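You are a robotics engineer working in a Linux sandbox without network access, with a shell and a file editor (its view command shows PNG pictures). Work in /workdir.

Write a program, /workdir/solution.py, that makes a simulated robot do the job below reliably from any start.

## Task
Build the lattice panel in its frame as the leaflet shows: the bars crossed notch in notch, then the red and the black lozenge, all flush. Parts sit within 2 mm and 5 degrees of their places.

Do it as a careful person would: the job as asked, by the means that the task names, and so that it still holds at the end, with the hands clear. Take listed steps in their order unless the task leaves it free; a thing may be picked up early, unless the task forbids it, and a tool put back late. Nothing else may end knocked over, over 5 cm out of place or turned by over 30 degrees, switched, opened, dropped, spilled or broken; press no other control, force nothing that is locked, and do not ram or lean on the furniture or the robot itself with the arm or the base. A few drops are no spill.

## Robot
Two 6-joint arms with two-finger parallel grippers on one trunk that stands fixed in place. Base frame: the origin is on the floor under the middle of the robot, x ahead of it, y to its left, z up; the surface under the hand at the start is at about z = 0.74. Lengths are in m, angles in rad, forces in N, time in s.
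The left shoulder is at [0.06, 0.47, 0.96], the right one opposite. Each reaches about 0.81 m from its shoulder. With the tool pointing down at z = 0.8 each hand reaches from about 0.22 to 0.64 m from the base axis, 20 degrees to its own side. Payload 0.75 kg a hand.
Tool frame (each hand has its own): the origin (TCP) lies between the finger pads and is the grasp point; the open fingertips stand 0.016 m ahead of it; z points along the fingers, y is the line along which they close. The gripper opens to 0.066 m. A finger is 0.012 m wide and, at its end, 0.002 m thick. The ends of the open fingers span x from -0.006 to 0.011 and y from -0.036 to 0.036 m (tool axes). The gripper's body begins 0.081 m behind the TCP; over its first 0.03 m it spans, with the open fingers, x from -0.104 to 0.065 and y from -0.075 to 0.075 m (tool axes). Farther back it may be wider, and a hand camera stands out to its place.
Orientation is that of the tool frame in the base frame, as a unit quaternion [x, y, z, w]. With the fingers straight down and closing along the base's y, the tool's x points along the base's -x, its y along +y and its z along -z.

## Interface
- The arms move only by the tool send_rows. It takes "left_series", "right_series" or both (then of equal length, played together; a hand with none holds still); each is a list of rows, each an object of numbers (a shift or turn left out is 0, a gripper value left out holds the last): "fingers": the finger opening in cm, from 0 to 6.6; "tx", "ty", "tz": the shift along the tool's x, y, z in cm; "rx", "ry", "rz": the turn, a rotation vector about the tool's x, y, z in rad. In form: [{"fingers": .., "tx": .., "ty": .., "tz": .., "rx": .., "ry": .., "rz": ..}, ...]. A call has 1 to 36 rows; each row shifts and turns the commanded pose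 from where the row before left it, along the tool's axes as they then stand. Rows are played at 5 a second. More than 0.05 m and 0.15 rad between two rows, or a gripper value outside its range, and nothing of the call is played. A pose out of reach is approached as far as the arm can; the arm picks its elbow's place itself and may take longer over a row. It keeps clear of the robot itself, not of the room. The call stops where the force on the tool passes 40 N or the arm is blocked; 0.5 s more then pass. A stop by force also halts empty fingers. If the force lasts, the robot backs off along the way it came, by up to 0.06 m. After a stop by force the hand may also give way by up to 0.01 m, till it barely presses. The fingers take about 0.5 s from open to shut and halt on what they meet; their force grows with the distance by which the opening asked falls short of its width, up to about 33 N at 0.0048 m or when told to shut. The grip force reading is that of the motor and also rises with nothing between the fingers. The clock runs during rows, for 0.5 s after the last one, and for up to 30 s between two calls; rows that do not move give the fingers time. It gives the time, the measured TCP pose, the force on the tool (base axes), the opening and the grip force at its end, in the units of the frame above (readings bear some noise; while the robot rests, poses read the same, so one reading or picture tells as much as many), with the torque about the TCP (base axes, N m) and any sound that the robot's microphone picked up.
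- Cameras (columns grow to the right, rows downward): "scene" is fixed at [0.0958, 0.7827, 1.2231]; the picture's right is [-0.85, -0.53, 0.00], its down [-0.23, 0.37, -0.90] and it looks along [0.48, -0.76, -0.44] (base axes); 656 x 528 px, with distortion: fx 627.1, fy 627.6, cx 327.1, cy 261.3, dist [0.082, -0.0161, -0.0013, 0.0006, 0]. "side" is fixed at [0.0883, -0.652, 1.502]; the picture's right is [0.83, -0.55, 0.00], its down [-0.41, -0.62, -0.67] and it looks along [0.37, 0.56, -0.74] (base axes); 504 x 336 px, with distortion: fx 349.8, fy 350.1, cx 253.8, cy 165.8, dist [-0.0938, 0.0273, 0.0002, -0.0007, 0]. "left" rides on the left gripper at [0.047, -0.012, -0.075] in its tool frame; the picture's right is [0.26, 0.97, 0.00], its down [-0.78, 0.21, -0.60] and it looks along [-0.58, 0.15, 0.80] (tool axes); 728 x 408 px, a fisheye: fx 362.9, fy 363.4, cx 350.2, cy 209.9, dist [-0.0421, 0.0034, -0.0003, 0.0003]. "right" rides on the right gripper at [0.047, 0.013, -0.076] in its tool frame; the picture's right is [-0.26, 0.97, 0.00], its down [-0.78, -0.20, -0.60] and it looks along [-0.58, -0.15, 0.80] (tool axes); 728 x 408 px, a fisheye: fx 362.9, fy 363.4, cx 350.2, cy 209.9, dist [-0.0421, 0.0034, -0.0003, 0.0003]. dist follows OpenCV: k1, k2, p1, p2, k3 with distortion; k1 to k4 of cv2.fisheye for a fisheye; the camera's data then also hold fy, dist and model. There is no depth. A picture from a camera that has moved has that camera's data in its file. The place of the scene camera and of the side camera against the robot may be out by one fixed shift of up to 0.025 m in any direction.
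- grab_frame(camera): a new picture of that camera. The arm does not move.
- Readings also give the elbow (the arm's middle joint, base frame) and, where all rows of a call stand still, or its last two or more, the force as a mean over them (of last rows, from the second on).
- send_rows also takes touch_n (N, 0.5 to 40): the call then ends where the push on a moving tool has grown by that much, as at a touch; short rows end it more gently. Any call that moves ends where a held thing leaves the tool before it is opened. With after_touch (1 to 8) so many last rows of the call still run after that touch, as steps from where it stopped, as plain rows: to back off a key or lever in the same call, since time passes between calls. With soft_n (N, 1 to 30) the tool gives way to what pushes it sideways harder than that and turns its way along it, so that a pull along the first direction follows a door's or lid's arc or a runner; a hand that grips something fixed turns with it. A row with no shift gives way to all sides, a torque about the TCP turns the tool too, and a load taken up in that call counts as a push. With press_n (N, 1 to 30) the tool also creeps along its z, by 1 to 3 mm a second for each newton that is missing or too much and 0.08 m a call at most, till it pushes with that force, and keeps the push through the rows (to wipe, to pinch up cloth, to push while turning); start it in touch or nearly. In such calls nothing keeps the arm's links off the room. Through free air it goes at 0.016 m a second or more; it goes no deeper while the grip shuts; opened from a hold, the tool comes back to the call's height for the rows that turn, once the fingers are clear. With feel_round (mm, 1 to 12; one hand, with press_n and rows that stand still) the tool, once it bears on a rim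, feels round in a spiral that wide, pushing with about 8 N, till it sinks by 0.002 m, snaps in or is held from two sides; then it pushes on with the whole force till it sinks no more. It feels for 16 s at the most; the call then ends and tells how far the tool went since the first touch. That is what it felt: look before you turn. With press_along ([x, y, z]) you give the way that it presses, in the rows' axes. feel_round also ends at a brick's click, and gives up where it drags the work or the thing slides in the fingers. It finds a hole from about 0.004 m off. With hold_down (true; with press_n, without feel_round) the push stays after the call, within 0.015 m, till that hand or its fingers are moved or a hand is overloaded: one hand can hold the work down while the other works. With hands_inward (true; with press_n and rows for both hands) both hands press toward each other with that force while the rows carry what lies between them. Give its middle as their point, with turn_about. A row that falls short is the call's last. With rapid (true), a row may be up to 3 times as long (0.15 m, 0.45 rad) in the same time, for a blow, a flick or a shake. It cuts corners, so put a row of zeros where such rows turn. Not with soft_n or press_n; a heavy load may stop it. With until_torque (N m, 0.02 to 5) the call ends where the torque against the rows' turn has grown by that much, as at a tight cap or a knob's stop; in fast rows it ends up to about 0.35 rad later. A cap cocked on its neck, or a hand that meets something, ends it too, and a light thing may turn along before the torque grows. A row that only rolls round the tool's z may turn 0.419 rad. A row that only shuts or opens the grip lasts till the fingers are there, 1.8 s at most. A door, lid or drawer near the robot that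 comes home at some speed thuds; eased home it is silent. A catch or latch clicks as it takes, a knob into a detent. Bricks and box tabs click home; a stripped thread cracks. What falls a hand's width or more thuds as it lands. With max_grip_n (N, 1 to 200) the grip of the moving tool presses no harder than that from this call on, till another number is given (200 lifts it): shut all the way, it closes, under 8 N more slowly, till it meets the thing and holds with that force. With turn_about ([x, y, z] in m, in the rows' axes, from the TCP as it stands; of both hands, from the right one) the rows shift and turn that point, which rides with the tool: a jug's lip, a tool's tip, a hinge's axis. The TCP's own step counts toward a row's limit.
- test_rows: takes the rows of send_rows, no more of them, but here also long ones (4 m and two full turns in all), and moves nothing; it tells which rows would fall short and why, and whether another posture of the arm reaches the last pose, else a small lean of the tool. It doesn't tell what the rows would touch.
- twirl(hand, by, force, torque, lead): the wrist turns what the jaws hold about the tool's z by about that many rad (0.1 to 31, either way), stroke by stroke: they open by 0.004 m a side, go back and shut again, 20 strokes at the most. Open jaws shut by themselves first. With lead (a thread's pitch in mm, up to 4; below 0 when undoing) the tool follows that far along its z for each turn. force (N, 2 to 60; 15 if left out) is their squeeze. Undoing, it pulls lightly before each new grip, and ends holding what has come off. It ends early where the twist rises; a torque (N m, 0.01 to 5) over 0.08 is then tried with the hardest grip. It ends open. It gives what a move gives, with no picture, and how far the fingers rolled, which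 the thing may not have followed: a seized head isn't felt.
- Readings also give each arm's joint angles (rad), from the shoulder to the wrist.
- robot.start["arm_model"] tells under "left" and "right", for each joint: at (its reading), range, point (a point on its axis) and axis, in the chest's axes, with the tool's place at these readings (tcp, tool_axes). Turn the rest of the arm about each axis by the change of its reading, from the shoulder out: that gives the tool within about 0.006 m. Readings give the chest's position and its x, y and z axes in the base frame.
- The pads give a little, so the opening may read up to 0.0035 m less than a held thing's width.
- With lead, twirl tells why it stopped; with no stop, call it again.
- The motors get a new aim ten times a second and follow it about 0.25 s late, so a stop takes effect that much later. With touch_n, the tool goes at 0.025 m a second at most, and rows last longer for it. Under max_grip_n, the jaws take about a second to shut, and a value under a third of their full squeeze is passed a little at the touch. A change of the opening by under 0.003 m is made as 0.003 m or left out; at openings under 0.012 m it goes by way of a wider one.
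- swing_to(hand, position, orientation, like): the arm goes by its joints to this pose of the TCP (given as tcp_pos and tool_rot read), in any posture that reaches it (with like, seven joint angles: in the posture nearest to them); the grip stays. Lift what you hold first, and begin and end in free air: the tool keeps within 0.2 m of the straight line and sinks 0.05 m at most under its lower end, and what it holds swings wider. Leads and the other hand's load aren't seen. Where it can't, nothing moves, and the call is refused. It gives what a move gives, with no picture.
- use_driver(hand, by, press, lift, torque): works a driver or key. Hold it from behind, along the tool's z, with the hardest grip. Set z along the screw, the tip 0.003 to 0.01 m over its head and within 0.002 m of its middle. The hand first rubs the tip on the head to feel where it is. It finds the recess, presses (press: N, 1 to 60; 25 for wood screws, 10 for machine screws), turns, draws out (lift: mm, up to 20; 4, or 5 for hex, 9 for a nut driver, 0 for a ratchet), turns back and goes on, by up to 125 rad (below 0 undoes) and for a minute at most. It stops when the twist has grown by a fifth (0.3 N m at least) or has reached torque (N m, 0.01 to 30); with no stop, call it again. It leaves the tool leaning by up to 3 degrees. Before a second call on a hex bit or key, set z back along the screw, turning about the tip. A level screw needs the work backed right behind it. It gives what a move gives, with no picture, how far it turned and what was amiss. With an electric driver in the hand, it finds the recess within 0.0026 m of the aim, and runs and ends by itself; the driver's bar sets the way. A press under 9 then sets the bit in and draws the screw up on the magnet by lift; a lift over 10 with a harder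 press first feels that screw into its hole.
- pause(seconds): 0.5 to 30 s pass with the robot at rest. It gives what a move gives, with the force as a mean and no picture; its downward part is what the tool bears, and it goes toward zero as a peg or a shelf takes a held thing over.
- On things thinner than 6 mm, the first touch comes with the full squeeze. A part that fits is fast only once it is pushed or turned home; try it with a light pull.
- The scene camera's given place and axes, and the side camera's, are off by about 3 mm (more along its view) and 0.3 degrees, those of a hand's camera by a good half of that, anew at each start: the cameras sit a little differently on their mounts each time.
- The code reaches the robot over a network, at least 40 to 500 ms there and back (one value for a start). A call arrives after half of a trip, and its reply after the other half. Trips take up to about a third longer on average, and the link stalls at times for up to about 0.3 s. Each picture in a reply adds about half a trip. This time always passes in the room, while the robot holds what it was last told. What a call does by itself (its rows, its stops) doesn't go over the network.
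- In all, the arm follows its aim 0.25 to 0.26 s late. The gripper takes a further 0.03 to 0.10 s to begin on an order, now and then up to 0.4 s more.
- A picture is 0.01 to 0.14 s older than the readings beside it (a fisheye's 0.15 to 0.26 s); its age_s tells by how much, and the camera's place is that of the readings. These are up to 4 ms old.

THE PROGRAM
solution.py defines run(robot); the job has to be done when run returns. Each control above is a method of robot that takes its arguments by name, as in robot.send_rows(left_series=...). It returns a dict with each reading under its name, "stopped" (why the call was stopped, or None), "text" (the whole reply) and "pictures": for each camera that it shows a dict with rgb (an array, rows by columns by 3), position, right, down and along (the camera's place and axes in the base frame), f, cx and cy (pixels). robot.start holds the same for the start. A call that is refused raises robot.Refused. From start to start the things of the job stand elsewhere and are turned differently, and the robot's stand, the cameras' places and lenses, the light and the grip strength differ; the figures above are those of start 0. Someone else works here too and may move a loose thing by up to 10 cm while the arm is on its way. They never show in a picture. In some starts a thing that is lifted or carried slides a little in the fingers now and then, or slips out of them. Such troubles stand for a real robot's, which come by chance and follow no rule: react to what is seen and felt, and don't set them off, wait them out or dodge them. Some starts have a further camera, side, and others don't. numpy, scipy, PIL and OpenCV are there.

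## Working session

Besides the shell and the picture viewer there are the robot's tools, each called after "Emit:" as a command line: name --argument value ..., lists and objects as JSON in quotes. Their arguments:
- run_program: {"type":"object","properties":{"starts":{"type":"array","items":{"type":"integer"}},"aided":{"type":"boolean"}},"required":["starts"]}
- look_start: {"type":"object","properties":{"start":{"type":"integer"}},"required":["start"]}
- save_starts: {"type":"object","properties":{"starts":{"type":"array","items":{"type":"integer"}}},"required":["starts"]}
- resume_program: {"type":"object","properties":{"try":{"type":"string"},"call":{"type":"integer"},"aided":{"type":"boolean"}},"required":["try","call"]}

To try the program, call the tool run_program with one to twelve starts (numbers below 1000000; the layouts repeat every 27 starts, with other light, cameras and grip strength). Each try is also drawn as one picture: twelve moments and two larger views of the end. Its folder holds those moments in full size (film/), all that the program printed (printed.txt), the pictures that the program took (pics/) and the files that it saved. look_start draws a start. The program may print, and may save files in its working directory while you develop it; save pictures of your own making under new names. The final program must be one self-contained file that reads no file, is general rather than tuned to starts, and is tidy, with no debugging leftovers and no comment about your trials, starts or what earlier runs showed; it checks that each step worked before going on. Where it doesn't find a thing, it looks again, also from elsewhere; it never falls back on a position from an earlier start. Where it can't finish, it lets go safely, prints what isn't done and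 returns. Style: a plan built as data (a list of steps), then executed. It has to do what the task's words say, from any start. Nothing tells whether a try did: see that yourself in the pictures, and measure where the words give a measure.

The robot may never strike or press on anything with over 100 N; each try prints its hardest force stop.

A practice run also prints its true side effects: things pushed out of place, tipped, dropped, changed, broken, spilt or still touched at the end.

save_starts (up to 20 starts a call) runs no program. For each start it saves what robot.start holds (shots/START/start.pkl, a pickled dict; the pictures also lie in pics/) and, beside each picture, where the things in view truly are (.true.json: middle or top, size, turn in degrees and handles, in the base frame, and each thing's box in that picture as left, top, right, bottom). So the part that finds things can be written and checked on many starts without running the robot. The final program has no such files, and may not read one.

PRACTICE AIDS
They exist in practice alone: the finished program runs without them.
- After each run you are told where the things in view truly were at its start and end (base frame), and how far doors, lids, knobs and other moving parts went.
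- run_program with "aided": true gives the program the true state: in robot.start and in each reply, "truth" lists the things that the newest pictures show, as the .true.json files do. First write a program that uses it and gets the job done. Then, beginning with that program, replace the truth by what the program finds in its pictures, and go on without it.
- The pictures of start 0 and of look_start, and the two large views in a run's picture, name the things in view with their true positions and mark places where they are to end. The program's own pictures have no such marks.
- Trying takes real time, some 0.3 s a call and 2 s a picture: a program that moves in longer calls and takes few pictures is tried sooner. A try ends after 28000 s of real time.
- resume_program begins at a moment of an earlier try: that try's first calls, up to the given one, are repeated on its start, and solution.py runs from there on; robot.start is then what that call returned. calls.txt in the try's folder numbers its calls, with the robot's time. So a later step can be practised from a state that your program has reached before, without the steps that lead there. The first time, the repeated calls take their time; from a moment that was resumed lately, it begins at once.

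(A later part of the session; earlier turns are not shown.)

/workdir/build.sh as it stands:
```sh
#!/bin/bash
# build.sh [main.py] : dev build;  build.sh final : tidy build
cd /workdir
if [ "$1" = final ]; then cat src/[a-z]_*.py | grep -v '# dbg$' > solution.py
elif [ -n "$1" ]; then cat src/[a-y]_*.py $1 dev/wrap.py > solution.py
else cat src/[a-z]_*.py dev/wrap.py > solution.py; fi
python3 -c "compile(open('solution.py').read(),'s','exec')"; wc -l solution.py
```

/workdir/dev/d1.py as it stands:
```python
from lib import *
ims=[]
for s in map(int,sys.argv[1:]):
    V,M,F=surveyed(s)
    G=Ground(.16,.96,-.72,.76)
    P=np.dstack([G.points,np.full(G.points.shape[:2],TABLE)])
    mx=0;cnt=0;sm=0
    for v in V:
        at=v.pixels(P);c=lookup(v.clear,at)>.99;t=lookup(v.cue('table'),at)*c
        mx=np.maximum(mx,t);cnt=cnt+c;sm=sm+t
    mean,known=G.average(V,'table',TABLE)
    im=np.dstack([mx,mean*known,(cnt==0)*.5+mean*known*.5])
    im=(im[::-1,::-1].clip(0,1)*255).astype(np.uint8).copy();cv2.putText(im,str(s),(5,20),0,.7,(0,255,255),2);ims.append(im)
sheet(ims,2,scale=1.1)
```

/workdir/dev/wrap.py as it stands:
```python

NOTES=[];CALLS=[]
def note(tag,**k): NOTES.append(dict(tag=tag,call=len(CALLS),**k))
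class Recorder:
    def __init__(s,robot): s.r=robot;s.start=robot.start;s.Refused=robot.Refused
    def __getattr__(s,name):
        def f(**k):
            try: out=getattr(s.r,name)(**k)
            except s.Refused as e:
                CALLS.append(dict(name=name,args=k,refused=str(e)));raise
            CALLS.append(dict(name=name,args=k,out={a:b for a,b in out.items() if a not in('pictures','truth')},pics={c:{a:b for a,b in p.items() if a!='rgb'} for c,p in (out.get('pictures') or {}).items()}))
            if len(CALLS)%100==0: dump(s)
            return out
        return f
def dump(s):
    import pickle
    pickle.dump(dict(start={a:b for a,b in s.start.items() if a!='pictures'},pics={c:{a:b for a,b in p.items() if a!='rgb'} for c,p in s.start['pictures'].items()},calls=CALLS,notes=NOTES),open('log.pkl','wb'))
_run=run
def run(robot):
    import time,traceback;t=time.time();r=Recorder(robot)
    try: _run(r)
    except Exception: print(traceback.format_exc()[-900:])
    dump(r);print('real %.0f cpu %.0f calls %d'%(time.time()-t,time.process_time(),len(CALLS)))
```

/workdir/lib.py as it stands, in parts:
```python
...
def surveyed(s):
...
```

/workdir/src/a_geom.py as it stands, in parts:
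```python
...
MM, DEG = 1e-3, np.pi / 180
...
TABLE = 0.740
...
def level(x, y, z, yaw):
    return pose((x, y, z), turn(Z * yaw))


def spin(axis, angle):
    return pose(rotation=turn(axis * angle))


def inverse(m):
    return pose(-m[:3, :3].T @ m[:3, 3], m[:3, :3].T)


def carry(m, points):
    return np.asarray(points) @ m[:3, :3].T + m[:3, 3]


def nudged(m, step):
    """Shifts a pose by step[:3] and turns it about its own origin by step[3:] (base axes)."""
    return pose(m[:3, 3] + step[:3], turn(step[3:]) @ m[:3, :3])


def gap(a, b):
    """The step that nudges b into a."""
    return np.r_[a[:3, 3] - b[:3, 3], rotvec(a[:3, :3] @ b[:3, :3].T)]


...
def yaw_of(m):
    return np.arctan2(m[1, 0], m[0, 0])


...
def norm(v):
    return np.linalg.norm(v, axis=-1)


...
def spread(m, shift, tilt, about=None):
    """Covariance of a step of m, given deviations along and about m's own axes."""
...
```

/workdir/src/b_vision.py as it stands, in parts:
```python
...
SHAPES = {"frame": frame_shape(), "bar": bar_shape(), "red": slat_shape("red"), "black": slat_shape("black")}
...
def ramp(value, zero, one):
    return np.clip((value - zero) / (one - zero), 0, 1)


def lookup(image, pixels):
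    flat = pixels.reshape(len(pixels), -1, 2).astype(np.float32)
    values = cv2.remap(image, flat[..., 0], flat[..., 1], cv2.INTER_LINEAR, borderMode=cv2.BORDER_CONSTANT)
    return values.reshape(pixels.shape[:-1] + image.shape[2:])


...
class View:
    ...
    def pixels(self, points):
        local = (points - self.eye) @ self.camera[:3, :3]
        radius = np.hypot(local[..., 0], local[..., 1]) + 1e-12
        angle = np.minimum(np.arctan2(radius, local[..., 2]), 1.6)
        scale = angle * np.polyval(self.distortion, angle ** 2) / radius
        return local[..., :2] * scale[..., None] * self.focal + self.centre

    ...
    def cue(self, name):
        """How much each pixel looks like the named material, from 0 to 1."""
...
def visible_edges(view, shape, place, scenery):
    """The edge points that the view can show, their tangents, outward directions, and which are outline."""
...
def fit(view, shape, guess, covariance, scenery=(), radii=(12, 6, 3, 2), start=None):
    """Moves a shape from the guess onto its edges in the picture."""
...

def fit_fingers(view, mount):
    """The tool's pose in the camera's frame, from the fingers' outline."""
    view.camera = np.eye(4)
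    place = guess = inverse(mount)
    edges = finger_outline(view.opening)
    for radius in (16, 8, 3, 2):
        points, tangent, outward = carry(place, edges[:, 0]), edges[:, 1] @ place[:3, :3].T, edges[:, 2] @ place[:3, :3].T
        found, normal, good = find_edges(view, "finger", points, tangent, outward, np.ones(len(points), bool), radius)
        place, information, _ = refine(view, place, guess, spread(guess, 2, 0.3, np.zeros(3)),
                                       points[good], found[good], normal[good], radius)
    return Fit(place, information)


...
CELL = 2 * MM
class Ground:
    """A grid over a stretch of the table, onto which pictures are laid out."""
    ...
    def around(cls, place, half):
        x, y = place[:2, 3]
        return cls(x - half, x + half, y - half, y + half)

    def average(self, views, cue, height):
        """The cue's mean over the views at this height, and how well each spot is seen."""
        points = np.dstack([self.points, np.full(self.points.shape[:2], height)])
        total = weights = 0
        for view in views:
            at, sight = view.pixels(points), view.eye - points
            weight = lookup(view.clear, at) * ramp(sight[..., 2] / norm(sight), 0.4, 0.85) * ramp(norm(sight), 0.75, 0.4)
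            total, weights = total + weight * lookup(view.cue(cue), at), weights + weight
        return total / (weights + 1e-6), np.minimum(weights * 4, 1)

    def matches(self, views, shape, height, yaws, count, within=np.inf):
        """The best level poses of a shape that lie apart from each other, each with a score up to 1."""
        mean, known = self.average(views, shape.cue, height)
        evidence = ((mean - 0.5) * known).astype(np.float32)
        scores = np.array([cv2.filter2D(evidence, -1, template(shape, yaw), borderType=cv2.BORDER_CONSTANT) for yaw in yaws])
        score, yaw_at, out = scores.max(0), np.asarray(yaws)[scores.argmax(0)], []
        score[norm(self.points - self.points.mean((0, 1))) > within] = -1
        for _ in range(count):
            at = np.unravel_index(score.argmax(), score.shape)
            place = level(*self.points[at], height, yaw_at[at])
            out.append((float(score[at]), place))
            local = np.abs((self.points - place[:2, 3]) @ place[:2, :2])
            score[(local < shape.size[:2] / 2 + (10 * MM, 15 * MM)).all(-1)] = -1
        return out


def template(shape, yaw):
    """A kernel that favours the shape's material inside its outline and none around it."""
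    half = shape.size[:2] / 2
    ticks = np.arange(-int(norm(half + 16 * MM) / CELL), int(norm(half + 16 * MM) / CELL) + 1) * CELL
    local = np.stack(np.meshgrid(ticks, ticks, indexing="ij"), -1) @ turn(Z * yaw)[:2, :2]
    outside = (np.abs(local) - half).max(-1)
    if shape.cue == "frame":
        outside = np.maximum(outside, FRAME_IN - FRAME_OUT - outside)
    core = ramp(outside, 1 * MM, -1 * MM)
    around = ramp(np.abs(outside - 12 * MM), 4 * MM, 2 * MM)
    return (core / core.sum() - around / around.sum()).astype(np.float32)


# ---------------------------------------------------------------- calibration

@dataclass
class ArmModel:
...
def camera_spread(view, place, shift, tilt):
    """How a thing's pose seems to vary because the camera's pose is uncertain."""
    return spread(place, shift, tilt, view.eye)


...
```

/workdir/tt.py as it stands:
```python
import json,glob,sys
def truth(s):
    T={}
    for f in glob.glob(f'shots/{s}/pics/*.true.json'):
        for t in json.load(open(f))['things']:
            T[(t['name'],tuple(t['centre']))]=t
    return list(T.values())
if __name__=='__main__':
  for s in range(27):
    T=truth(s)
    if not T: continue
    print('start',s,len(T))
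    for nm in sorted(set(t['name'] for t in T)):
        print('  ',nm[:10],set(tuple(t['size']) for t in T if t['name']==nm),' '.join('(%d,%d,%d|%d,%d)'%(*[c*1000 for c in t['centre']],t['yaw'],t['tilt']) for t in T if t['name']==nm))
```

```bash
cd /workdir && cat dev/x2.py; ./r dev/d1.py 1 8 14 19 26 3 20 22
```

```text
def run(robot):
    rng=np.random.default_rng(1);a=Arm(robot,'left');Arm(robot,'right').jump(resting_pose('right'))
    half=np.array([2.2,12,6,1.6,3.5,2.5])*1e-3
    for P in (hand_pose((.44,.08,.84),-.8,.15),hand_pose((.42,.33,.84),0,0)):
        a.jump(P);q0=joints('left',P);mid=a.leads(q0).mean(0)
        def go(qs,tag,**k):
            rows=[];first=a.q;lead0=joints('left',a.aim)-a.q
            for q in qs:
                M=forward('left',q);rows.append(as_row(a.aim,M));a.aim=M
            a.send(rows+[{}]);note(tag,first=first,lead0=lead0,cmd=qs[-1],got=a.q,mid=mid,**k)
        for rep in range(14):
            for size in (4,10,25):
                s=np.where(rng.random(6)<.8,np.sign(q0-a.q),-np.sign(q0-a.q));go([a.q+s*(size*1e-3+half)+mid],'step',size=size,s=s)
            t=q0+rng.normal(size=6)*.003
            go([t+mid+(half+.009*k/4)*(-1)**k*(k>0) for k in (4,3,2,1,0)],'dither',t=t)
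```

View /workdir/v/a.png

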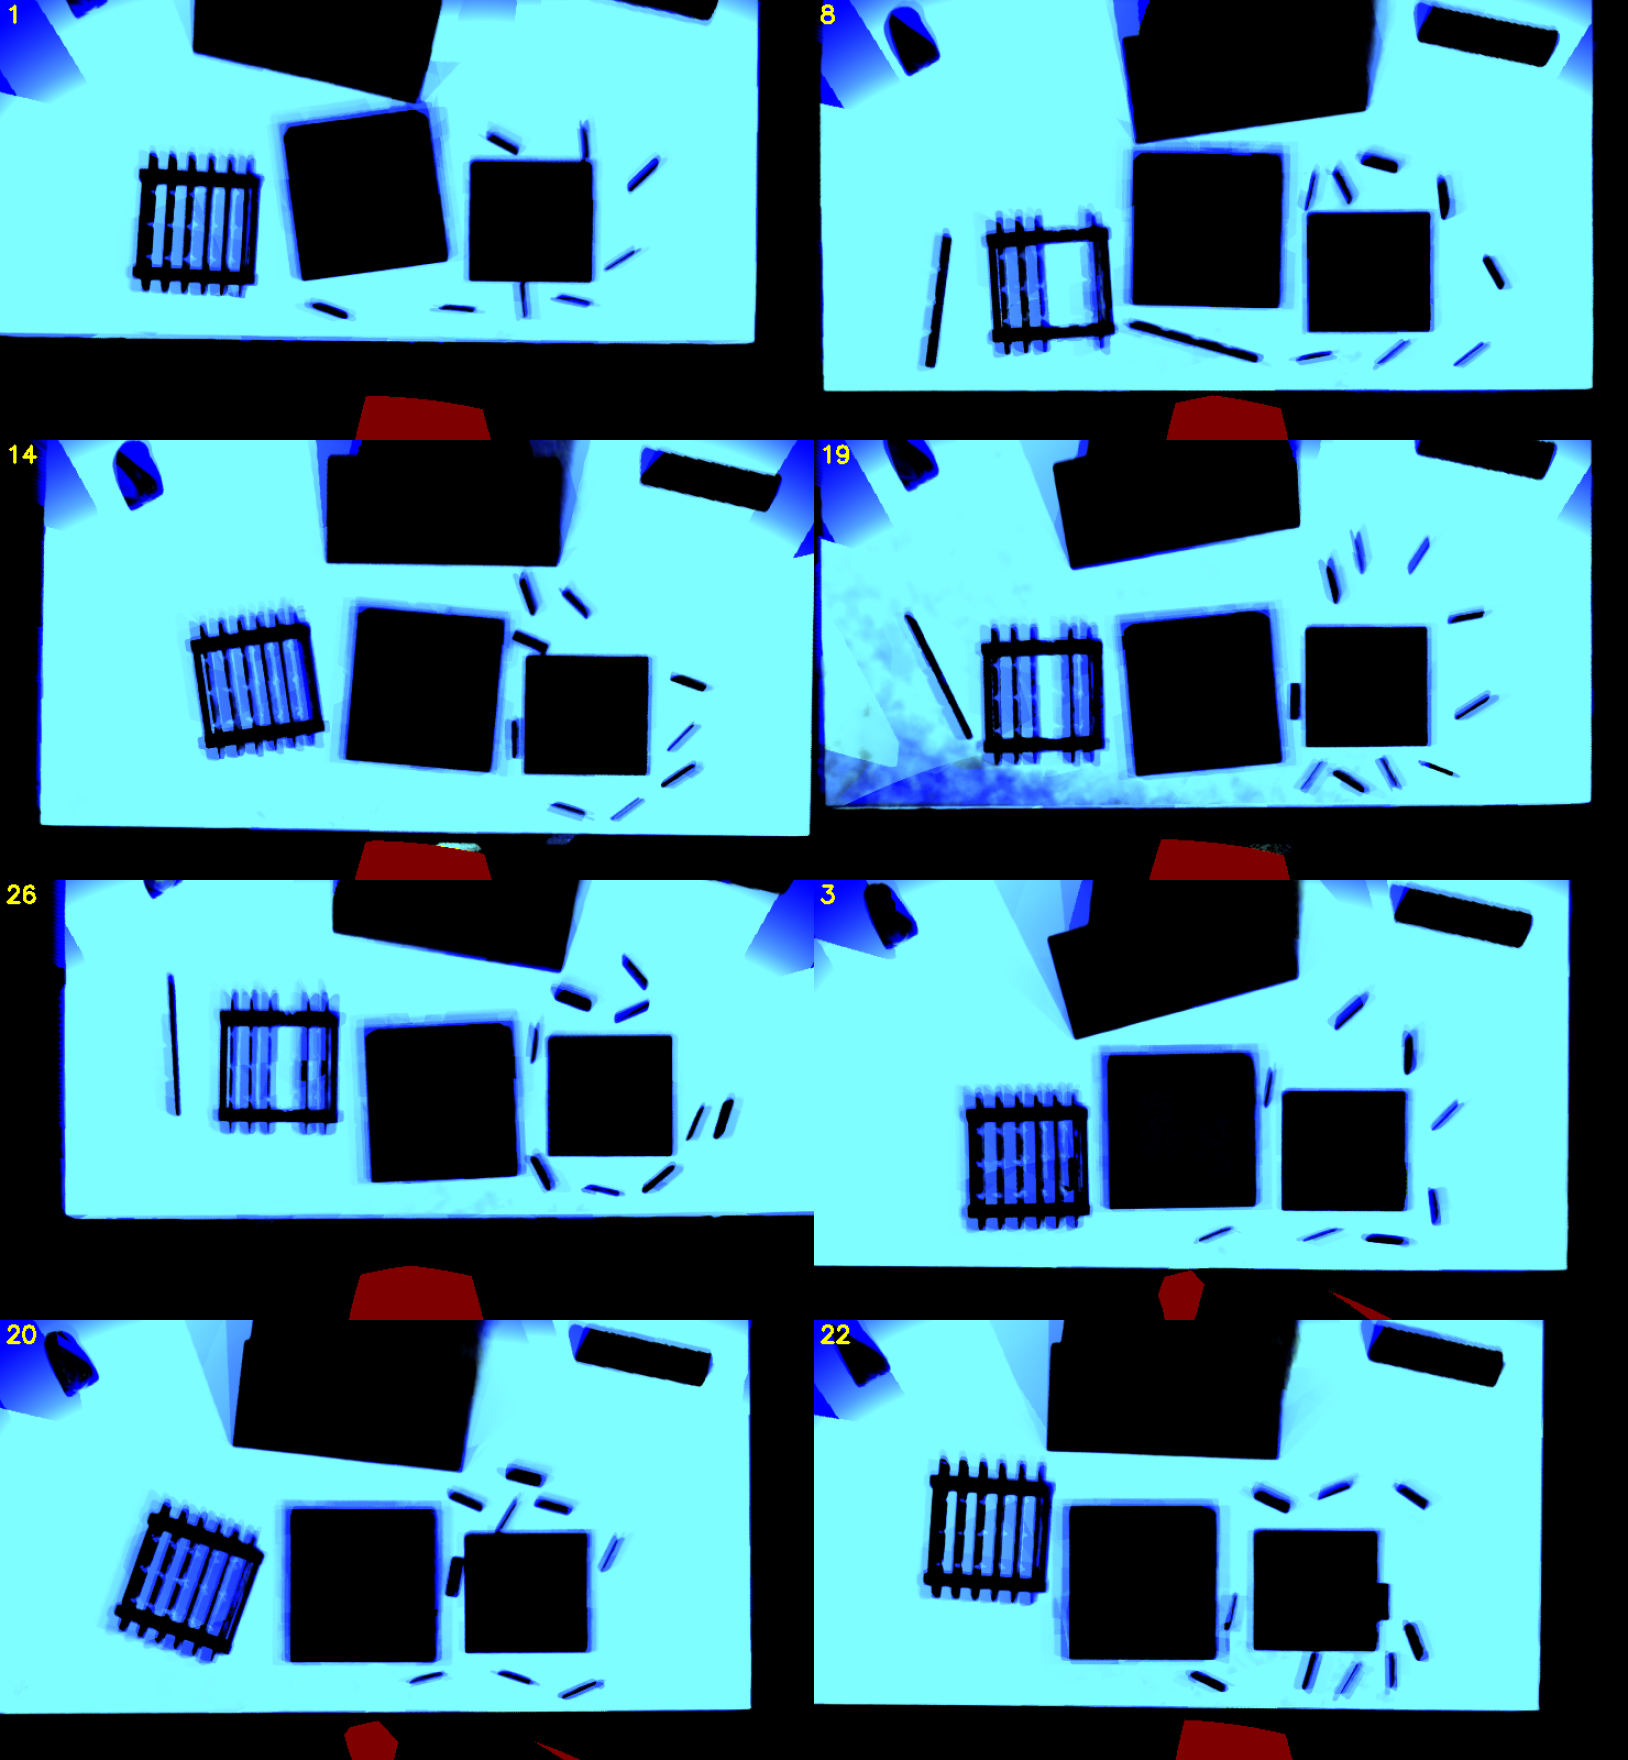

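```bash
cd /workdir && { sed -n '3,13p' dev/x1.py | grep -v print; echo 'def run(robot): survey(robot)'; } > dev/x4.py && cat dev/x4.py && ./build.sh dev/x4.py
```

```text
def survey(robot):
    arms={h:Arm(robot,h) for h in HANDS};V=[]
    for h in ('right','left'): arms[h].jump(resting_pose(h))
    for h in HANDS:
        a=arms[h];own=take_views(a,TABLE_VIEWS);a.model.cast=colour_cast(own);V+=[v.calibrate(a.model) for v in own]
        V+=take_views(a,FRAME_VIEWS,find_frame(V)[1][:2,3]);a.travel(resting_pose(h))
    M,F,S=calibrate(V,{h:arms[h].model for h in HANDS})
    for h in HANDS: arms[h].model=M[h]
    note('cal',models={h:vars(M[h]) for h in M},frame=F)
    return arms,F,V
def run(robot): survey(robot)
730 solution.py
```

Emit:
run_program --starts '[0,2,5,6,9,11,13,15,16,18,23,24]' --aided true

```text
start 0: the program ran to its end; ended at 59 s after 44 calls; force stops 0; side effects: none; picture: runs/012_start0/film.png
truly, at the start (base frame, m): lattice frame middle [0.483, 0.0, 0.752], turned -88.0 degrees; notched lattice bar middle [0.458, 0.359, 0.756], turned -4.0 degrees; notched lattice bar middle [0.456, 0.325, 0.756], turned -4.0 degrees; notched lattice bar middle [0.454, 0.291, 0.756], turned -4.0 degrees; notched lattice bar middle [0.451, 0.257, 0.756], turned -4.0 degrees; notched lattice bar middle [0.565, 0.425, 0.75], turned 179.0 degrees; notched lattice bar middle [0.447, 0.189, 0.756], turned -4.0 degrees; red lacquered slat middle [0.361, -0.271, 0.749], turned -69.0 degrees; red lacquered slat middle [0.673, -0.252, 0.749], turned -112.0 degrees; red lacquered slat middle [0.562, -0.283, 0.755], turned 0.0 degrees; red lacquered slat middle [0.562, -0.385, 0.755], turned 0.0 degrees; black lacquered slat middle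 [0.368, -0.424, 0.749], turned -74.0 degrees; black lacquered slat middle [0.458, -0.283, 0.755], turned 0.0 degrees; black lacquered slat middle [0.376, -0.194, 0.749], turned 34.0 degrees; black lacquered slat middle [0.443, -0.435, 0.749], turned 145.0 degrees; black lacquered slat middle [0.624, -0.163, 0.749], turned 180.0 degrees
truly, at the end (base frame, m): lattice frame middle [0.483, 0.0, 0.752], turned -88.0 degrees; notched lattice bar middle [0.458, 0.359, 0.756], turned -4.0 degrees; notched lattice bar middle [0.456, 0.325, 0.756], turned -4.0 degrees; notched lattice bar middle [0.454, 0.291, 0.756], turned -4.0 degrees; notched lattice bar middle [0.451, 0.257, 0.756], turned -4.0 degrees; notched lattice bar middle [0.565, 0.425, 0.75], turned 179.0 degrees; notched lattice bar middle [0.447, 0.189, 0.756], turned -4.0 degrees; red lacquered slat middle [0.361, -0.271, 0.749], turned -69.0 degrees; red lacquered slat middle [0.673, -0.252, 0.749], turned -112.0 degrees; red lacquered slat middle [0.562, -0.283, 0.755], turned 0.0 degrees; red lacquered slat middle [0.562, -0.385, 0.755], turned 0.0 degrees; black lacquered slat middle [0.368, -0.424, 0.749], turned -74.0 degrees; black lacquered slat middle [0.458, -0.283, 0.755], turned 0.0 degrees; black lacquered slat middle [0.376, -0.194, 0.749], turned 34.0 degrees; black lacquered slat middle [0.443, -0.435, 0.749], turned 145.0 degrees; black lacquered slat middle [0.624, -0.163, 0.749], turned 180.0 degrees
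real 114 cpu 9 calls 44

start 2: the program ran to its end; ended at 66 s after 44 calls; force stops 0; side effects: none; picture: runs/012_start2/film.png
truly, at the start (base frame, m): lattice frame middle [0.526, -0.038, 0.752], turned -87.0 degrees; notched lattice bar middle [0.46, 0.315, 0.756], turned 0.0 degrees; notched lattice bar middle [0.46, 0.281, 0.756], turned 0.0 degrees; notched lattice bar middle [0.46, 0.247, 0.756], turned 0.0 degrees; notched lattice bar middle [0.534, 0.437, 0.75], turned -39.0 degrees; notched lattice bar middle [0.46, 0.179, 0.756], turned 0.0 degrees; notched lattice bar middle [0.46, 0.145, 0.756], turned 0.0 degrees; red lacquered slat middle [0.313, -0.513, 0.749], turned -23.0 degrees; red lacquered slat middle [0.585, -0.203, 0.749], turned -3.0 degrees; red lacquered slat middle [0.512, -0.333, 0.755], turned 0.0 degrees; red lacquered slat middle [0.337, -0.185, 0.749], turned -154.0 degrees; black lacquered slat middle [0.408, -0.265, 0.755], turned 0.0 degrees; black lacquered slat middle [0.294, -0.417, 0.749], turned 132.0 degrees; black lacquered slat middle [0.425, -0.534, 0.749], turned 117.0 degrees; black lacquered slat middle [0.689, -0.351, 0.749], turned 144.0 degrees; black lacquered slat middle [0.626, -0.281, 0.749], turned -144.0 degrees
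truly, at the end (base frame, m): lattice frame middle [0.526, -0.038, 0.752], turned -87.0 degrees; notched lattice bar middle [0.46, 0.315, 0.756], turned 0.0 degrees; notched lattice bar middle [0.46, 0.281, 0.756], turned 0.0 degrees; notched lattice bar middle [0.46, 0.247, 0.756], turned 0.0 degrees; notched lattice bar middle [0.534, 0.437, 0.75], turned -39.0 degrees; notched lattice bar middle [0.46, 0.179, 0.756], turned 0.0 degrees; notched lattice bar middle [0.46, 0.145, 0.756], turned 0.0 degrees; red lacquered slat middle [0.313, -0.513, 0.749], turned -23.0 degrees; red lacquered slat middle [0.585, -0.203, 0.749], turned -3.0 degrees; red lacquered slat middle [0.512, -0.333, 0.755], turned 0.0 degrees; red lacquered slat middle [0.337, -0.185, 0.749], turned -154.0 degrees; black lacquered slat middle [0.408, -0.265, 0.755], turned 0.0 degrees; black lacquered slat middle [0.294, -0.417, 0.749], turned 132.0 degrees; black lacquered slat middle [0.425, -0.534, 0.749], turned 117.0 degrees; black lacquered slat middle [0.689, -0.351, 0.749], turned 144.0 degrees; black lacquered slat middle [0.626, -0.281, 0.749], turned -144.0 degrees
real 133 cpu 9 calls 44

start 5: the program ran to its end; ended at 74 s after 44 calls; force stops 0; side effects: none; picture: runs/012_start5/film.png
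truly, at the start (base frame, m): lattice frame middle [0.489, 0.153, 0.752], turned -94.0 degrees; notched lattice bar middle [0.46, 0.534, 0.756], turned 21.0 degrees; notched lattice bar middle [0.473, 0.502, 0.756], turned 21.0 degrees; notched lattice bar middle [0.485, 0.471, 0.756], turned 21.0 degrees; notched lattice bar middle [0.497, 0.439, 0.756], turned 21.0 degrees; notched lattice bar middle [0.509, 0.407, 0.756], turned 21.0 degrees; notched lattice bar middle [0.521, 0.375, 0.756], turned 21.0 degrees; red lacquered slat middle [0.573, -0.2, 0.749], turned 91.0 degrees; red lacquered slat middle [0.319, -0.217, 0.749], turned 31.0 degrees; red lacquered slat middle [0.338, -0.301, 0.749], turned 133.0 degrees; red lacquered slat middle [0.515, -0.339, 0.749], turned -169.0 degrees; black lacquered slat middle [0.408, -0.065, 0.755], turned 0.0 degrees; black lacquered slat middle [0.6, -0.053, 0.749], turned 140.0 degrees; black lacquered slat middle [0.311, -0.041, 0.749], turned -90.0 degrees; black lacquered slat middle [0.441, -0.373, 0.749], turned 125.0 degrees; black lacquered slat middle [0.474, -0.012, 0.749], turned -178.0 degrees
truly, at the end (base frame, m): lattice frame middle [0.489, 0.153, 0.752], turned -94.0 degrees; notched lattice bar middle [0.46, 0.534, 0.756], turned 21.0 degrees; notched lattice bar middle [0.473, 0.502, 0.756], turned 21.0 degrees; notched lattice bar middle [0.485, 0.471, 0.756], turned 21.0 degrees; notched lattice bar middle [0.497, 0.439, 0.756], turned 21.0 degrees; notched lattice bar middle [0.509, 0.407, 0.756], turned 21.0 degrees; notched lattice bar middle [0.521, 0.375, 0.756], turned 21.0 degrees; red lacquered slat middle [0.573, -0.2, 0.749], turned 91.0 degrees; red lacquered slat middle [0.319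, -0.217, 0.749], turned 31.0 degrees; red lacquered slat middle [0.338, -0.301, 0.749], turned 133.0 degrees; red lacquered slat middle [0.515, -0.339, 0.749], turned -169.0 degrees; black lacquered slat middle [0.408, -0.065, 0.755], turned 0.0 degrees; black lacquered slat middle [0.6, -0.053, 0.749], turned 140.0 degrees; black lacquered slat middle [0.311, -0.041, 0.749], turned -90.0 degrees; black lacquered slat middle [0.441, -0.373, 0.749], turned 125.0 degrees; black lacquered slat middle [0.474, -0.012, 0.749], turned -178.0 degrees
real 139 cpu 9 calls 44

start 6: the program ran to its end; ended at 67 s after 44 calls; force stops 0; side effects: none; picture: runs/012_start6/film.png
truly, at the start (base frame, m): 
truly, at the end (base frame, m): 
real 104 cpu 9 calls 44

start 9: the program ran to its end; ended at 58 s after 44 calls; force stops 0; side effects: none; picture: runs/012_start9/film.png
truly, at the start (base frame, m): lattice frame middle [0.5, 0.14, 0.752], turned -80.0 degrees; notched lattice bar middle [0.512, 0.543, 0.756], turned -13.0 degrees; notched lattice bar middle [0.504, 0.51, 0.756], turned -13.0 degrees; notched lattice bar middle [0.497, 0.477, 0.756], turned -13.0 degrees; notched lattice bar middle [0.489, 0.444, 0.756], turned -13.0 degrees; notched lattice bar middle [0.482, 0.411, 0.756], turned -13.0 degrees; notched lattice bar middle [0.474, 0.378, 0.756], turned -13.0 degrees; red lacquered slat middle [0.592, -0.11, 0.749], turned -45.0 degrees; red lacquered slat middle [0.311, -0.186, 0.749], turned -58.0 degrees; red lacquered slat middle [0.512, -0.133, 0.755], turned 0.0 degrees; red lacquered slat middle [0.675, -0.209, 0.749], turned 32.0 degrees; black lacquered slat middle [0.408, -0.065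, 0.755], turned 0.0 degrees; black lacquered slat middle [0.385, -0.318, 0.749], turned 10.0 degrees; black lacquered slat middle [0.582, -0.213, 0.749], turned -114.0 degrees; black lacquered slat middle [0.454, -0.329, 0.749], turned -91.0 degrees; black lacquered slat middle [0.352, -0.274, 0.749], turned 178.0 degrees
truly, at the end (base frame, m): lattice frame middle [0.5, 0.14, 0.752], turned -80.0 degrees; notched lattice bar middle [0.512, 0.543, 0.756], turned -13.0 degrees; notched lattice bar middle [0.504, 0.51, 0.756], turned -13.0 degrees; notched lattice bar middle [0.497, 0.477, 0.756], turned -13.0 degrees; notched lattice bar middle [0.489, 0.444, 0.756], turned -13.0 degrees; notched lattice bar middle [0.482, 0.411, 0.756], turned -13.0 degrees; notched lattice bar middle [0.474, 0.378, 0.756], turned -13.0 degrees; red lacquered slat middle [0.592, -0.11, 0.749], turned -45.0 degrees; red lacquered slat middle [0.311, -0.186, 0.749], turned -58.0 degrees; red lacquered slat middle [0.512, -0.133, 0.755], turned 0.0 degrees; red lacquered slat middle [0.675, -0.209, 0.749], turned 32.0 degrees; black lacquered slat middle [0.408, -0.065, 0.755], turned 0.0 degrees; black lacquered slat middle [0.385, -0.318, 0.749], turned 10.0 degrees; black lacquered slat middle [0.582, -0.213, 0.749], turned -114.0 degrees; black lacquered slat middle [0.454, -0.329, 0.749], turned -91.0 degrees; black lacquered slat middle [0.352, -0.274, 0.749], turned 178.0 degrees
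real 110 cpu 9 calls 44

start 11: the program ran to its end; ended at 63 s after 44 calls; force stops 0; side effects: none; picture: runs/012_start11/film.png
truly, at the start (base frame, m): 
truly, at the end (base frame, m): 
real 127 cpu 9 calls 44

start 13: the program ran to its end; ended at 60 s after 44 calls; force stops 0; side effects: none; picture: runs/012_start13/film.png
truly, at the start (base frame, m): 
truly, at the end (base frame, m): 
real 99 cpu 8 calls 44

start 15: the program ran to its end; ended at 65 s after 44 calls; force stops 0; side effects: none; picture: runs/012_start15/film.png
truly, at the start (base frame, m): 
truly, at the end (base frame, m): 
real 101 cpu 9 calls 44

start 16: the program ran to its end; ended at 57 s after 44 calls; force stops 0; side effects: none; picture: runs/012_start16/film.png
truly, at the start (base frame, m): 
truly, at the end (base frame, m): 
real 111 cpu 9 calls 44

start 18: the program ran to its end; ended at 70 s after 44 calls; force stops 0; side effects: none; picture: runs/012_start18/film.png
truly, at the start (base frame, m): 
truly, at the end (base frame, m): 
real 103 cpu 9 calls 44

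start 23: the program ran to its end; ended at 61 s after 44 calls; force stops 0; side effects: none; picture: runs/012_start23/film.png
truly, at the start (base frame, m): lattice frame middle [0.494, -0.064, 0.752], turned 92.0 degrees; notched lattice bar middle [0.478, 0.299, 0.756], turned -10.0 degrees; notched lattice bar middle [0.472, 0.266, 0.756], turned -10.0 degrees; notched lattice bar middle [0.467, 0.232, 0.756], turned -10.0 degrees; notched lattice bar middle [0.461, 0.199, 0.756], turned -10.0 degrees; notched lattice bar middle [0.455, 0.165, 0.756], turned -10.0 degrees; notched lattice bar middle [0.528, 0.451, 0.75], turned -9.0 degrees; red lacquered slat middle [0.408, -0.299, 0.755], turned 0.0 degrees; red lacquered slat middle [0.408, -0.401, 0.755], turned 0.0 degrees; red lacquered slat middle [0.568, -0.23, 0.749], turned 172.0 degrees; red lacquered slat middle [0.682, -0.501, 0.749], turned -149.0 degrees; black lacquered slat middle [0.633, -0.447, 0.749], turned -168.0 degrees; black lacquered slat middle [0.3, -0.33, 0.749], turned -53.0 degrees; black lacquered slat middle [0.351, -0.529, 0.749], turned -179.0 degrees; black lacquered slat middle [0.522, -0.501, 0.749], turned -23.0 degrees; black lacquered slat middle [0.705, -0.395, 0.749], turned 15.0 degrees
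truly, at the end (base frame, m): lattice frame middle [0.494, -0.064, 0.752], turned 92.0 degrees; notched lattice bar middle [0.478, 0.299, 0.756], turned -10.0 degrees; notched lattice bar middle [0.472, 0.266, 0.756], turned -10.0 degrees; notched lattice bar middle [0.467, 0.232, 0.756], turned -10.0 degrees; notched lattice bar middle [0.461, 0.199, 0.756], turned -10.0 degrees; notched lattice bar middle [0.455, 0.165, 0.756], turned -10.0 degrees; notched lattice bar middle [0.528, 0.451, 0.75], turned -9.0 degrees; red lacquered slat middle [0.408, -0.299, 0.755], turned 0.0 degrees; red lacquered slat middle [0.408, -0.401, 0.755], turned 0.0 degrees; red lacquered slat middle [0.568, -0.23, 0.749], turned 172.0 degrees; red lacquered slat middle [0.682, -0.501, 0.749], turned -149.0 degrees; black lacquered slat middle [0.633, -0.447, 0.749], turned -168.0 degrees; black lacquered slat middle [0.3, -0.33, 0.749], turned -53.0 degrees; black lacquered slat middle [0.351, -0.529, 0.749], turned -179.0 degrees; black lacquered slat middle [0.522, -0.501, 0.749], turned -23.0 degrees; black lacquered slat middle [0.705, -0.395, 0.749], turned 15.0 degrees
real 134 cpu 9 calls 44

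start 24: the program ran to its end; ended at 67 s after 44 calls; force stops 0; side effects: none; picture: runs/012_start24/film.png
truly, at the start (base frame, m): lattice frame middle [0.538, -0.03, 0.752], turned -90.0 degrees; notched lattice bar middle [0.562, 0.337, 0.756], turned 9.0 degrees; notched lattice bar middle [0.568, 0.303, 0.756], turned 9.0 degrees; notched lattice bar middle [0.574, 0.27, 0.756], turned 9.0 degrees; notched lattice bar middle [0.579, 0.236, 0.756], turned 9.0 degrees; notched lattice bar middle [0.585, 0.203, 0.756], turned 9.0 degrees; notched lattice bar middle [0.59, 0.169, 0.756], turned 9.0 degrees; red lacquered slat middle [0.358, -0.14, 0.749], turned 24.0 degrees; red lacquered slat middle [0.669, -0.254, 0.749], turned 12.0 degrees; red lacquered slat middle [0.606, -0.516, 0.749], turned 115.0 degrees; red lacquered slat middle [0.661, -0.302, 0.749], turned -4.0 degrees; black lacquered slat middle [0.458, -0.265, 0.755], turned 0.0 degrees; black lacquered slat middle [0.537, -0.23, 0.749], turned -177.0 degrees; black lacquered slat middle [0.375, -0.362, 0.749], turned 47.0 degrees; black lacquered slat middle [0.421, -0.551, 0.749], turned 36.0 degrees; black lacquered slat middle [0.657, -0.396, 0.749], turned 141.0 degrees
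truly, at the end (base frame, m): lattice frame middle [0.538, -0.03, 0.752], turned -90.0 degrees; notched lattice bar middle [0.562, 0.337, 0.756], turned 9.0 degrees; notched lattice bar middle [0.568, 0.303, 0.756], turned 9.0 degrees; notched lattice bar middle [0.574, 0.27, 0.756], turned 9.0 degrees; notched lattice bar middle [0.579, 0.236, 0.756], turned 9.0 degrees; notched lattice bar middle [0.585, 0.203, 0.756], turned 9.0 degrees; notched lattice bar middle [0.59, 0.169, 0.756], turned 9.0 degrees; red lacquered slat middle [0.358, -0.14, 0.749], turned 24.0 degrees; red lacquered slat middle [0.669, -0.254, 0.749], turned 12.0 degrees; red lacquered slat middle [0.606, -0.516, 0.749], turned 115.0 degrees; red lacquered slat middle [0.661, -0.302, 0.749], turned -4.0 degrees; black lacquered slat middle [0.458, -0.265, 0.755], turned 0.0 degrees; black lacquered slat middle [0.537, -0.23, 0.749], turned -177.0 degrees; black lacquered slat middle [0.375, -0.362, 0.749], turned 47.0 degrees; black lacquered slat middle [0.421, -0.551, 0.749], turned 36.0 degrees; black lacquered slat middle [0.657, -0.396, 0.749], turned 141.0 degrees
real 114 cpu 9 calls 44
```

```bash
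cd /workdir
cat > dev/d2.py <<'E'
from lib import *
def flat(p): return p@spin(X,np.pi/2)
for s in map(int,sys.argv[1:]):
    V,M,F=surveyed(s);T=truth(s);G=Ground(.2,.9,-.7,.7);t=time.time();out=[]
    for k,n in(('red',6),('black',11)):
        sh=SHAPES[k]
        for sc,p in G.matches(V,sh,.752,np.arange(0,180,6)*DEG,n):
            vs=[v for v in V if lookup(v.clear,v.pixels(carry(p,[(-.04,0,0),(0,0,0),(.04,0,0)]))).min()>.5]
            vs=sorted(vs,key=lambda v:norm(v.eye-p[:3,3]))[:5];r=[]
            for z,fl in((.7495,0),(.7555,0),(.7435,1)):
                g=level(*p[:2,3],z,yaw_of(p));cov=spread(g,(4,4,.3),(.2,.2,4));g=flat(g) if fl else g
                fs=[fit(v,sh,g,cov,radii=(8,3,2)) for v in vs]
                if not fs: r.append('--');continue
                c=np.median([gap(f.pose,g) for f in fs],0);g=nudged(g,c)
                fs=[fit(v,sh,g,camera_spread(v,g,.3,.1)+spread(g,.2,.3),radii=(3,2)) for v in vs]
                r.append('%.2f'%np.mean([f.support for f in fs]))
            d=[t for t in T if k in t['name'] and norm(p[:2,3]-t['centre'][:2])<.025]
            out.append('%s%.2f[%s]%s'%(k[0],sc,' '.join(r),('%d'%(d[0]['centre'][2]*1000-700)) if d else '(%d,%d)'%tuple(p[:2,3]*1e3)))
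    print(s,'t%.1f'%(time.time()-t),*out)
E
./r dev/d2.py 0 14 20 22 23
```

```text
0 t5.2 r0.94[0.75 0.53 0.27]49 r0.90[0.99 0.69 0.53]49 r0.88[0.49 0.58 0.33]55 r0.87[0.43 0.58 0.16]55 r0.35[-- -- --](224,12) r0.33[0.22 0.18 0.10](378,-311) b0.94[0.86 0.53 0.36]49 b0.93[0.88 0.71 0.42](644,-455) b0.93[0.88 0.65 0.36]49 b0.89[0.56 0.54 0.17]55 b0.88[0.58 0.32 0.10]49 b0.87[0.84 0.68 0.20]49 b0.84[0.62 0.64 0.26](564,-319) b0.79[0.54 0.72 0.28](564,-353) b0.64[0.24 0.37 0.22](378,256) b0.63[0.46 0.56 0.10](384,290) b0.58[0.38 0.37 0.37](670,688)
14 t4.8 r0.93[0.97 0.67 0.32]49 r0.92[0.82 0.55 0.21]49 r0.92[0.77 0.69 0.19]49 r0.83[0.54 0.73 0.26]55 r0.30[0.24 0.16 0.08](372,-509) r0.30[0.25 0.24 0.08](324,-433) b0.95[0.58 0.70 0.31](508,-255) b0.94[0.53 0.68 0.27](508,-357) b0.91[0.58 0.39 0.35]49 b0.85[0.51 0.38 0.89]43 b0.85[0.69 0.25 0.29]49 b0.77[0.57 0.39 0.22](288,-271) b0.75[0.76 0.35 0.28]49 b0.74[0.76 0.72 0.19]49 b0.73[0.26 0.28 0.35](856,528) b0.57[0.31 0.14 0.44](586,200) b0.55[0.32 0.45 0.46](524,190)
20 t5.0 r0.91[0.16 0.22 0.70]43 r0.91[0.53 0.69 0.16]55 r0.90[0.97 0.68 0.46]49 r0.89[0.86 0.85 0.28]49 r0.29[0.27 0.23 0.07](302,-335) r0.29[0.24 0.16 0.04](270,-251) b0.93[0.64 0.50 0.18]49 b0.91[0.85 0.67 0.37]49 b0.91[0.90 0.84 0.26](614,-243) b0.88[0.80 0.73 0.31](596,-159) b0.85[0.90 0.87 0.28]49 b0.85[0.79 0.78 0.14]55 b0.85[0.70 0.63 0.25](512,-145) b0.76[0.68 0.66 0.13]49 b0.72[0.38 0.38 0.15](780,-605) b0.59[0.18 0.40 0.39](868,594) b0.58[0.11 0.08 0.09](756,-91)
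22 t4.5 r0.95[0.94 0.69 0.39]49 r0.93[0.92 0.62 0.65]49 r0.92[0.96 0.70 0.30]49 r0.91[0.84 0.76 0.13]49 r0.29[0.25 0.25 0.06](282,2) r0.29[-- -- --](222,50) b0.95[0.86 0.67 0.26]49 b0.90[0.70 0.39 0.67]49 b0.85[0.28 0.44 0.72]43 b0.84[0.72 0.40 0.49]49 b0.83[0.87 0.62 0.61]49 b0.79[0.70 0.59 0.34](308,-215) b0.74[0.44 0.70 0.33](518,-101) b0.73[0.31 0.61 0.20](518,-171) b0.73[0.39 0.40 0.43](770,-569) b0.70[0.30 0.34 0.20](490,524) b0.67[0.39 0.26 0.40](816,-569)
23 t5.0 r0.96[0.84 0.77 0.17]49 r0.95[0.93 0.80 0.48]49 r0.93[0.51 0.46 0.19]55 r0.86[0.33 0.61 0.09]55 r0.32[0.19 0.20 0.03](522,-221) r0.29[0.27 0.17 0.15](610,-237) b0.94[0.83 0.72 0.25](616,-341) b0.94[0.78 0.54 0.42]49 b0.93[0.72 0.56 0.33]49 b0.93[0.84 0.62 0.09]49 b0.92[0.83 0.44 0.57]49 b0.90[0.90 0.86 0.27]49 b0.85[0.71 0.70 0.32](510,-367) b0.82[0.51 0.69 0.06](510,-401) b0.68[0.29 0.27 0.42](854,490) b0.62[0.32 0.40 0.26](396,274) b0.61[0.02 0.38 0.03](820,634)
```

```bash
cd /workdir && python3 - <<'E'
import re
p='src/b_vision.py';s=open(p).read()
s=s.replace('''    around = ramp(np.abs(outside - 12 * MM), 4 * MM, 2 * MM)
    return (core / core.sum() - around / around.sum()).astype(np.float32)''','''    around = ramp(np.abs(outside - 12 * MM), 4 * MM, 2 * MM)
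    kernel = core / core.sum() - around / around.sum()
    if shape.cue == "black":
        ends = around * (np.abs(local[..., 1]) < half[1])
        kernel += 0.8 * (core / core.sum() - ends / ends.sum())
        kernel -= 0.8 * core / core.sum() - 0.8 / kernel.size * 0
    return kernel.astype(np.float32)''')
open(p,'w').write(s)
E
cat > dev/d3.py <<'E'
from lib import *
for s in (0,1,2,3,5,6,8,9,11,13,14,15,16,18,19,20,22,23,24,26):
    V,M,F=surveyed(s);G=Ground(.2,.9,-.7,.7)
    R=G.matches(V,SHAPES['black'],.752,np.arange(0,180,6)*DEG,10)
    B=G.matches(V,SHAPES['bar'],.764,np.arange(0,180,2)*DEG,7)
    D=G.matches(V,SHAPES['red'],.752,np.arange(0,180,6)*DEG,5)
    print(s,*['%.2f(%d,%d)'%(sc,*p[:2,3]*1e3) for sc,p in R[6:]],'| bar',*['%.2f'%sc for sc,p in B[5:]],'| red',*['%.2f'%sc for sc,p in D[3:]])
E
./r dev/d3.py
```

```text
0 1.24(564,-319) 1.19(564,-353) 0.84(378,256) 0.83(886,508) | bar 0.80 0.65 | red 0.87 0.35
1 1.20(606,-223) 1.13(608,-155) 0.85(640,468) 0.82(470,482) | bar 0.94 0.59 | red 0.81 0.32
2 1.26(600,-489) 1.20(476,-217) 1.03(854,480) 1.00(848,450) | bar 0.82 0.58 | red 0.80 0.31
3 1.22(578,-67) 1.21(314,30) 0.88(774,-613) 0.87(850,-533) | bar 0.91 0.61 | red 0.84 0.32
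5 1.25(414,-65) 1.19(560,-295) 0.93(242,108) 0.91(848,-481) | bar 0.82 0.55 | red 0.91 0.29
6 1.29(592,-471) 1.27(628,-265) 1.01(852,538) 0.97(842,504) | bar 0.93 0.56 | red 0.92 0.28
8 1.17(410,-233) 1.16(318,-289) 0.92(842,598) 0.84(832,552) | bar 0.77 0.62 | red 0.78 0.29
9 1.23(584,-213) 1.23(514,-167) 0.95(850,-481) 0.82(782,-569) | bar 0.87 0.59 | red 0.88 0.33
11 1.24(344,-249) 1.21(458,-339) 0.95(710,-351) 0.87(296,506) | bar 0.90 0.60 | red 0.78 0.32
13 1.19(412,-389) 1.19(514,-355) 1.03(854,542) 1.01(846,506) | bar 0.90 0.58 | red 0.84 0.31
14 1.15(288,-377) 1.14(418,-477) 1.06(854,528) 0.92(850,496) | bar 0.94 0.58 | red 0.83 0.30
15 1.27(508,-249) 1.21(286,-167) 0.84(538,324) 0.83(392,306) | bar 0.89 0.56 | red 0.88 0.37
16 1.25(328,-105) 1.16(450,-167) 1.03(852,544) 0.87(838,504) | bar 0.88 0.58 | red 0.82 0.32
18 1.22(408,-165) 1.17(314,112) 0.93(848,594) 0.86(242,52) | bar 0.84 0.57 | red 0.81 0.35
19 1.13(352,-285) 1.10(348,-143) 0.86(872,554) 0.80(554,240) | bar 0.91 0.58 | red 0.82 0.31
20 1.22(530,-347) 1.16(308,-15) 0.86(850,-521) 0.82(234,90) | bar 0.90 0.57 | red 0.89 0.29
22 1.14(518,-101) 1.13(518,-171) 0.94(844,-483) 0.89(496,524) | bar 0.95 0.58 | red 0.91 0.29
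23 1.25(510,-367) 1.22(510,-401) 1.02(852,490) 0.95(838,456) | bar 0.86 0.59 | red 0.86 0.32
24 1.24(536,-231) 1.24(658,-397) 0.82(880,456) 0.80(290,552) | bar 0.88 0.59 | red 0.83 0.33
26 1.20(512,-435) 1.16(658,-211) 0.93(320,476) 0.76(676,152) | bar 0.84 0.61 | red 0.90 0.30
```

```bash
cd /workdir && python3 - <<'E'
p='src/b_vision.py';s=open(p).read()
a=s.index('    kernel = core / core.sum() - around');b=s.index('# ---------------------------------------------------------------- calibration')
s=s[:a]+'''    ends = around * (np.abs(local[..., 1]) < half[1]) * (shape.cue == "black")
    return (core / core.sum() - around / around.sum() - 0.8 * ends / max(ends.sum(), 1)).astype(np.float32)


'''+s[b:]
s=s.replace('''        scores = np.array([cv2.filter2D(evidence, -1, template(shape, yaw), borderType=cv2.BORDER_CONSTANT) for yaw in yaws])
''','''        kernels = [template(shape, yaw) for yaw in yaws]
        scores = np.array([cv2.filter2D(evidence, -1, k, borderType=cv2.BORDER_CONSTANT) + k.sum() / 2 for k in kernels])
''')
s=s.replace('''    def average(self, views, cue, height):''','''    def at_height(self, height):
        return np.dstack([self.points, np.full(self.points.shape[:2], height)])

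    def cells(self, points):
        """Column and row of the points in a map over this grid."""
        return (points[..., 1::-1] - self.origin[::-1]) / CELL

    def bare(self, views):
        """Where some view shows the table itself."""
        points, best = self.at_height(TABLE), 0
        for view in views:
            at = view.pixels(points)
            best = np.maximum(best, lookup(view.clear, at) * lookup(view.cue("table"), at))
        return (best > 0.6).astype(np.uint8)

    def average(self, views, cue, height):''')
s=s.replace('''        points = np.dstack([self.points, np.full(self.points.shape[:2], height)])
        total = weights = 0''','''        points = self.at_height(height)
        total = weights = 0''')
s=s.replace('''def fit_fingers(view, mount):''','''def notch_contrast(views, place):
    """How clearly the views show the edges of a bar's notches where this pose puts them."""
    contrast = []
    for view in views:
        points, tangent, _, _, _ = visible_edges(view, SHAPES["bar"], place, ())
        points = points[(np.abs(tangent @ place[:3, 0]) < 0.5) & (np.abs(carry(inverse(place), points)[:, 0]) < 0.1)]
        if len(points):
            line = lookup(view.rgb, view.pixels(points[:, None] + np.linspace(-3, 3, 13)[:, None] * MM * place[:3, 0]))
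            contrast += list(norm(line[:, 3:].astype(float) - line[:, :-3]).max(1))
    return np.mean(contrast) if contrast else 0.0


def fit_fingers(view, mount):''')
open(p,'w').write(s)
E
cat > dev/d4.py <<'E'
from lib import *
for s in (0,1,2,3,5,8,9,14,19,20,22,23,24,26):
    V,M,F=surveyed(s);G=Ground(.2,.9,-.7,.7);T=truth(s);sh=SHAPES['bar'];out=[]
    for sc,p in sorted(G.matches(V,sh,.764,np.arange(0,180,2)*DEG,6),key=lambda a:a[1][1,3]):
        t=min([t for t in T if 'bar' in t['name']],key=lambda t:norm(p[:2,3]-t['centre'][:2]))
        vs=[v for v in V if lookup(v.clear,v.pixels(carry(p,[(-.06,0,0),(0,0,0),(.06,0,0)]))).mean()>.6]
        vs=sorted(vs,key=lambda v:norm(v.eye-p[:3,3]))[:4];r=[]
        for roll in (0,np.pi):
            g=level(*p[:2,3],t['centre'][2],yaw_of(p));cov=spread(g,(5,3,.3),(.2,.2,2));g=g@spin(X,roll)
            fs=[fit(v,sh,g,cov,radii=(6,3,2)) for v in vs]
            g=nudged(g,np.median([gap(f.pose,g) for f in fs],0))
            r.append(notch_contrast(vs,g))
        out.append('%s %d/%d'%('D' if t['tilt'] else 'U',*r))
    print(s,*out,sep=' | ')
E
./r dev/d4.py
```

```text
0 | U 85/15 | U 100/13 | D 12/23 | D 11/23 | D 11/19 | U 50/15
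1 | U 66/25 | U 57/20 | U 58/24 | D 9/18 | D 10/13 | D 9/9
2 | U 113/20 | U 101/19 | D 16/27 | D 17/32 | D 15/31 | U 73/22
3 | U 87/15 | U 86/14 | U 75/15 | D 10/19 | D 9/23 | D 12/18
5 | U 75/26 | U 77/21 | U 79/19 | D 13/28 | D 14/25 | D 13/20
8 | U 66/11 | U 88/24 | D 10/19 | D 12/23 | D 14/27 | U 61/14
9 | U 90/13 | U 91/11 | U 68/16 | D 9/16 | D 8/15 | D 10/16
14 | U 103/23 | U 118/25 | U 117/27 | D 21/39 | D 16/33 | D 14/29
19 | U 88/23 | U 68/21 | D 9/20 | D 10/19 | D 7/15 | U 35/16
20 | U 86/15 | U 85/11 | U 84/11 | D 9/17 | D 9/17 | D 11/19
22 | U 78/16 | U 84/26 | U 72/26 | D 14/22 | D 13/16 | D 11/14
23 | U 91/16 | U 79/14 | D 6/14 | D 7/16 | D 7/16 | U 37/14
24 | U 54/16 | U 45/15 | U 51/13 | D 7/11 | D 7/10 | D 6/11
26 | U 72/21 | U 71/19 | D 14/21 | D 15/20 | D 16/29 | U 49/18
```

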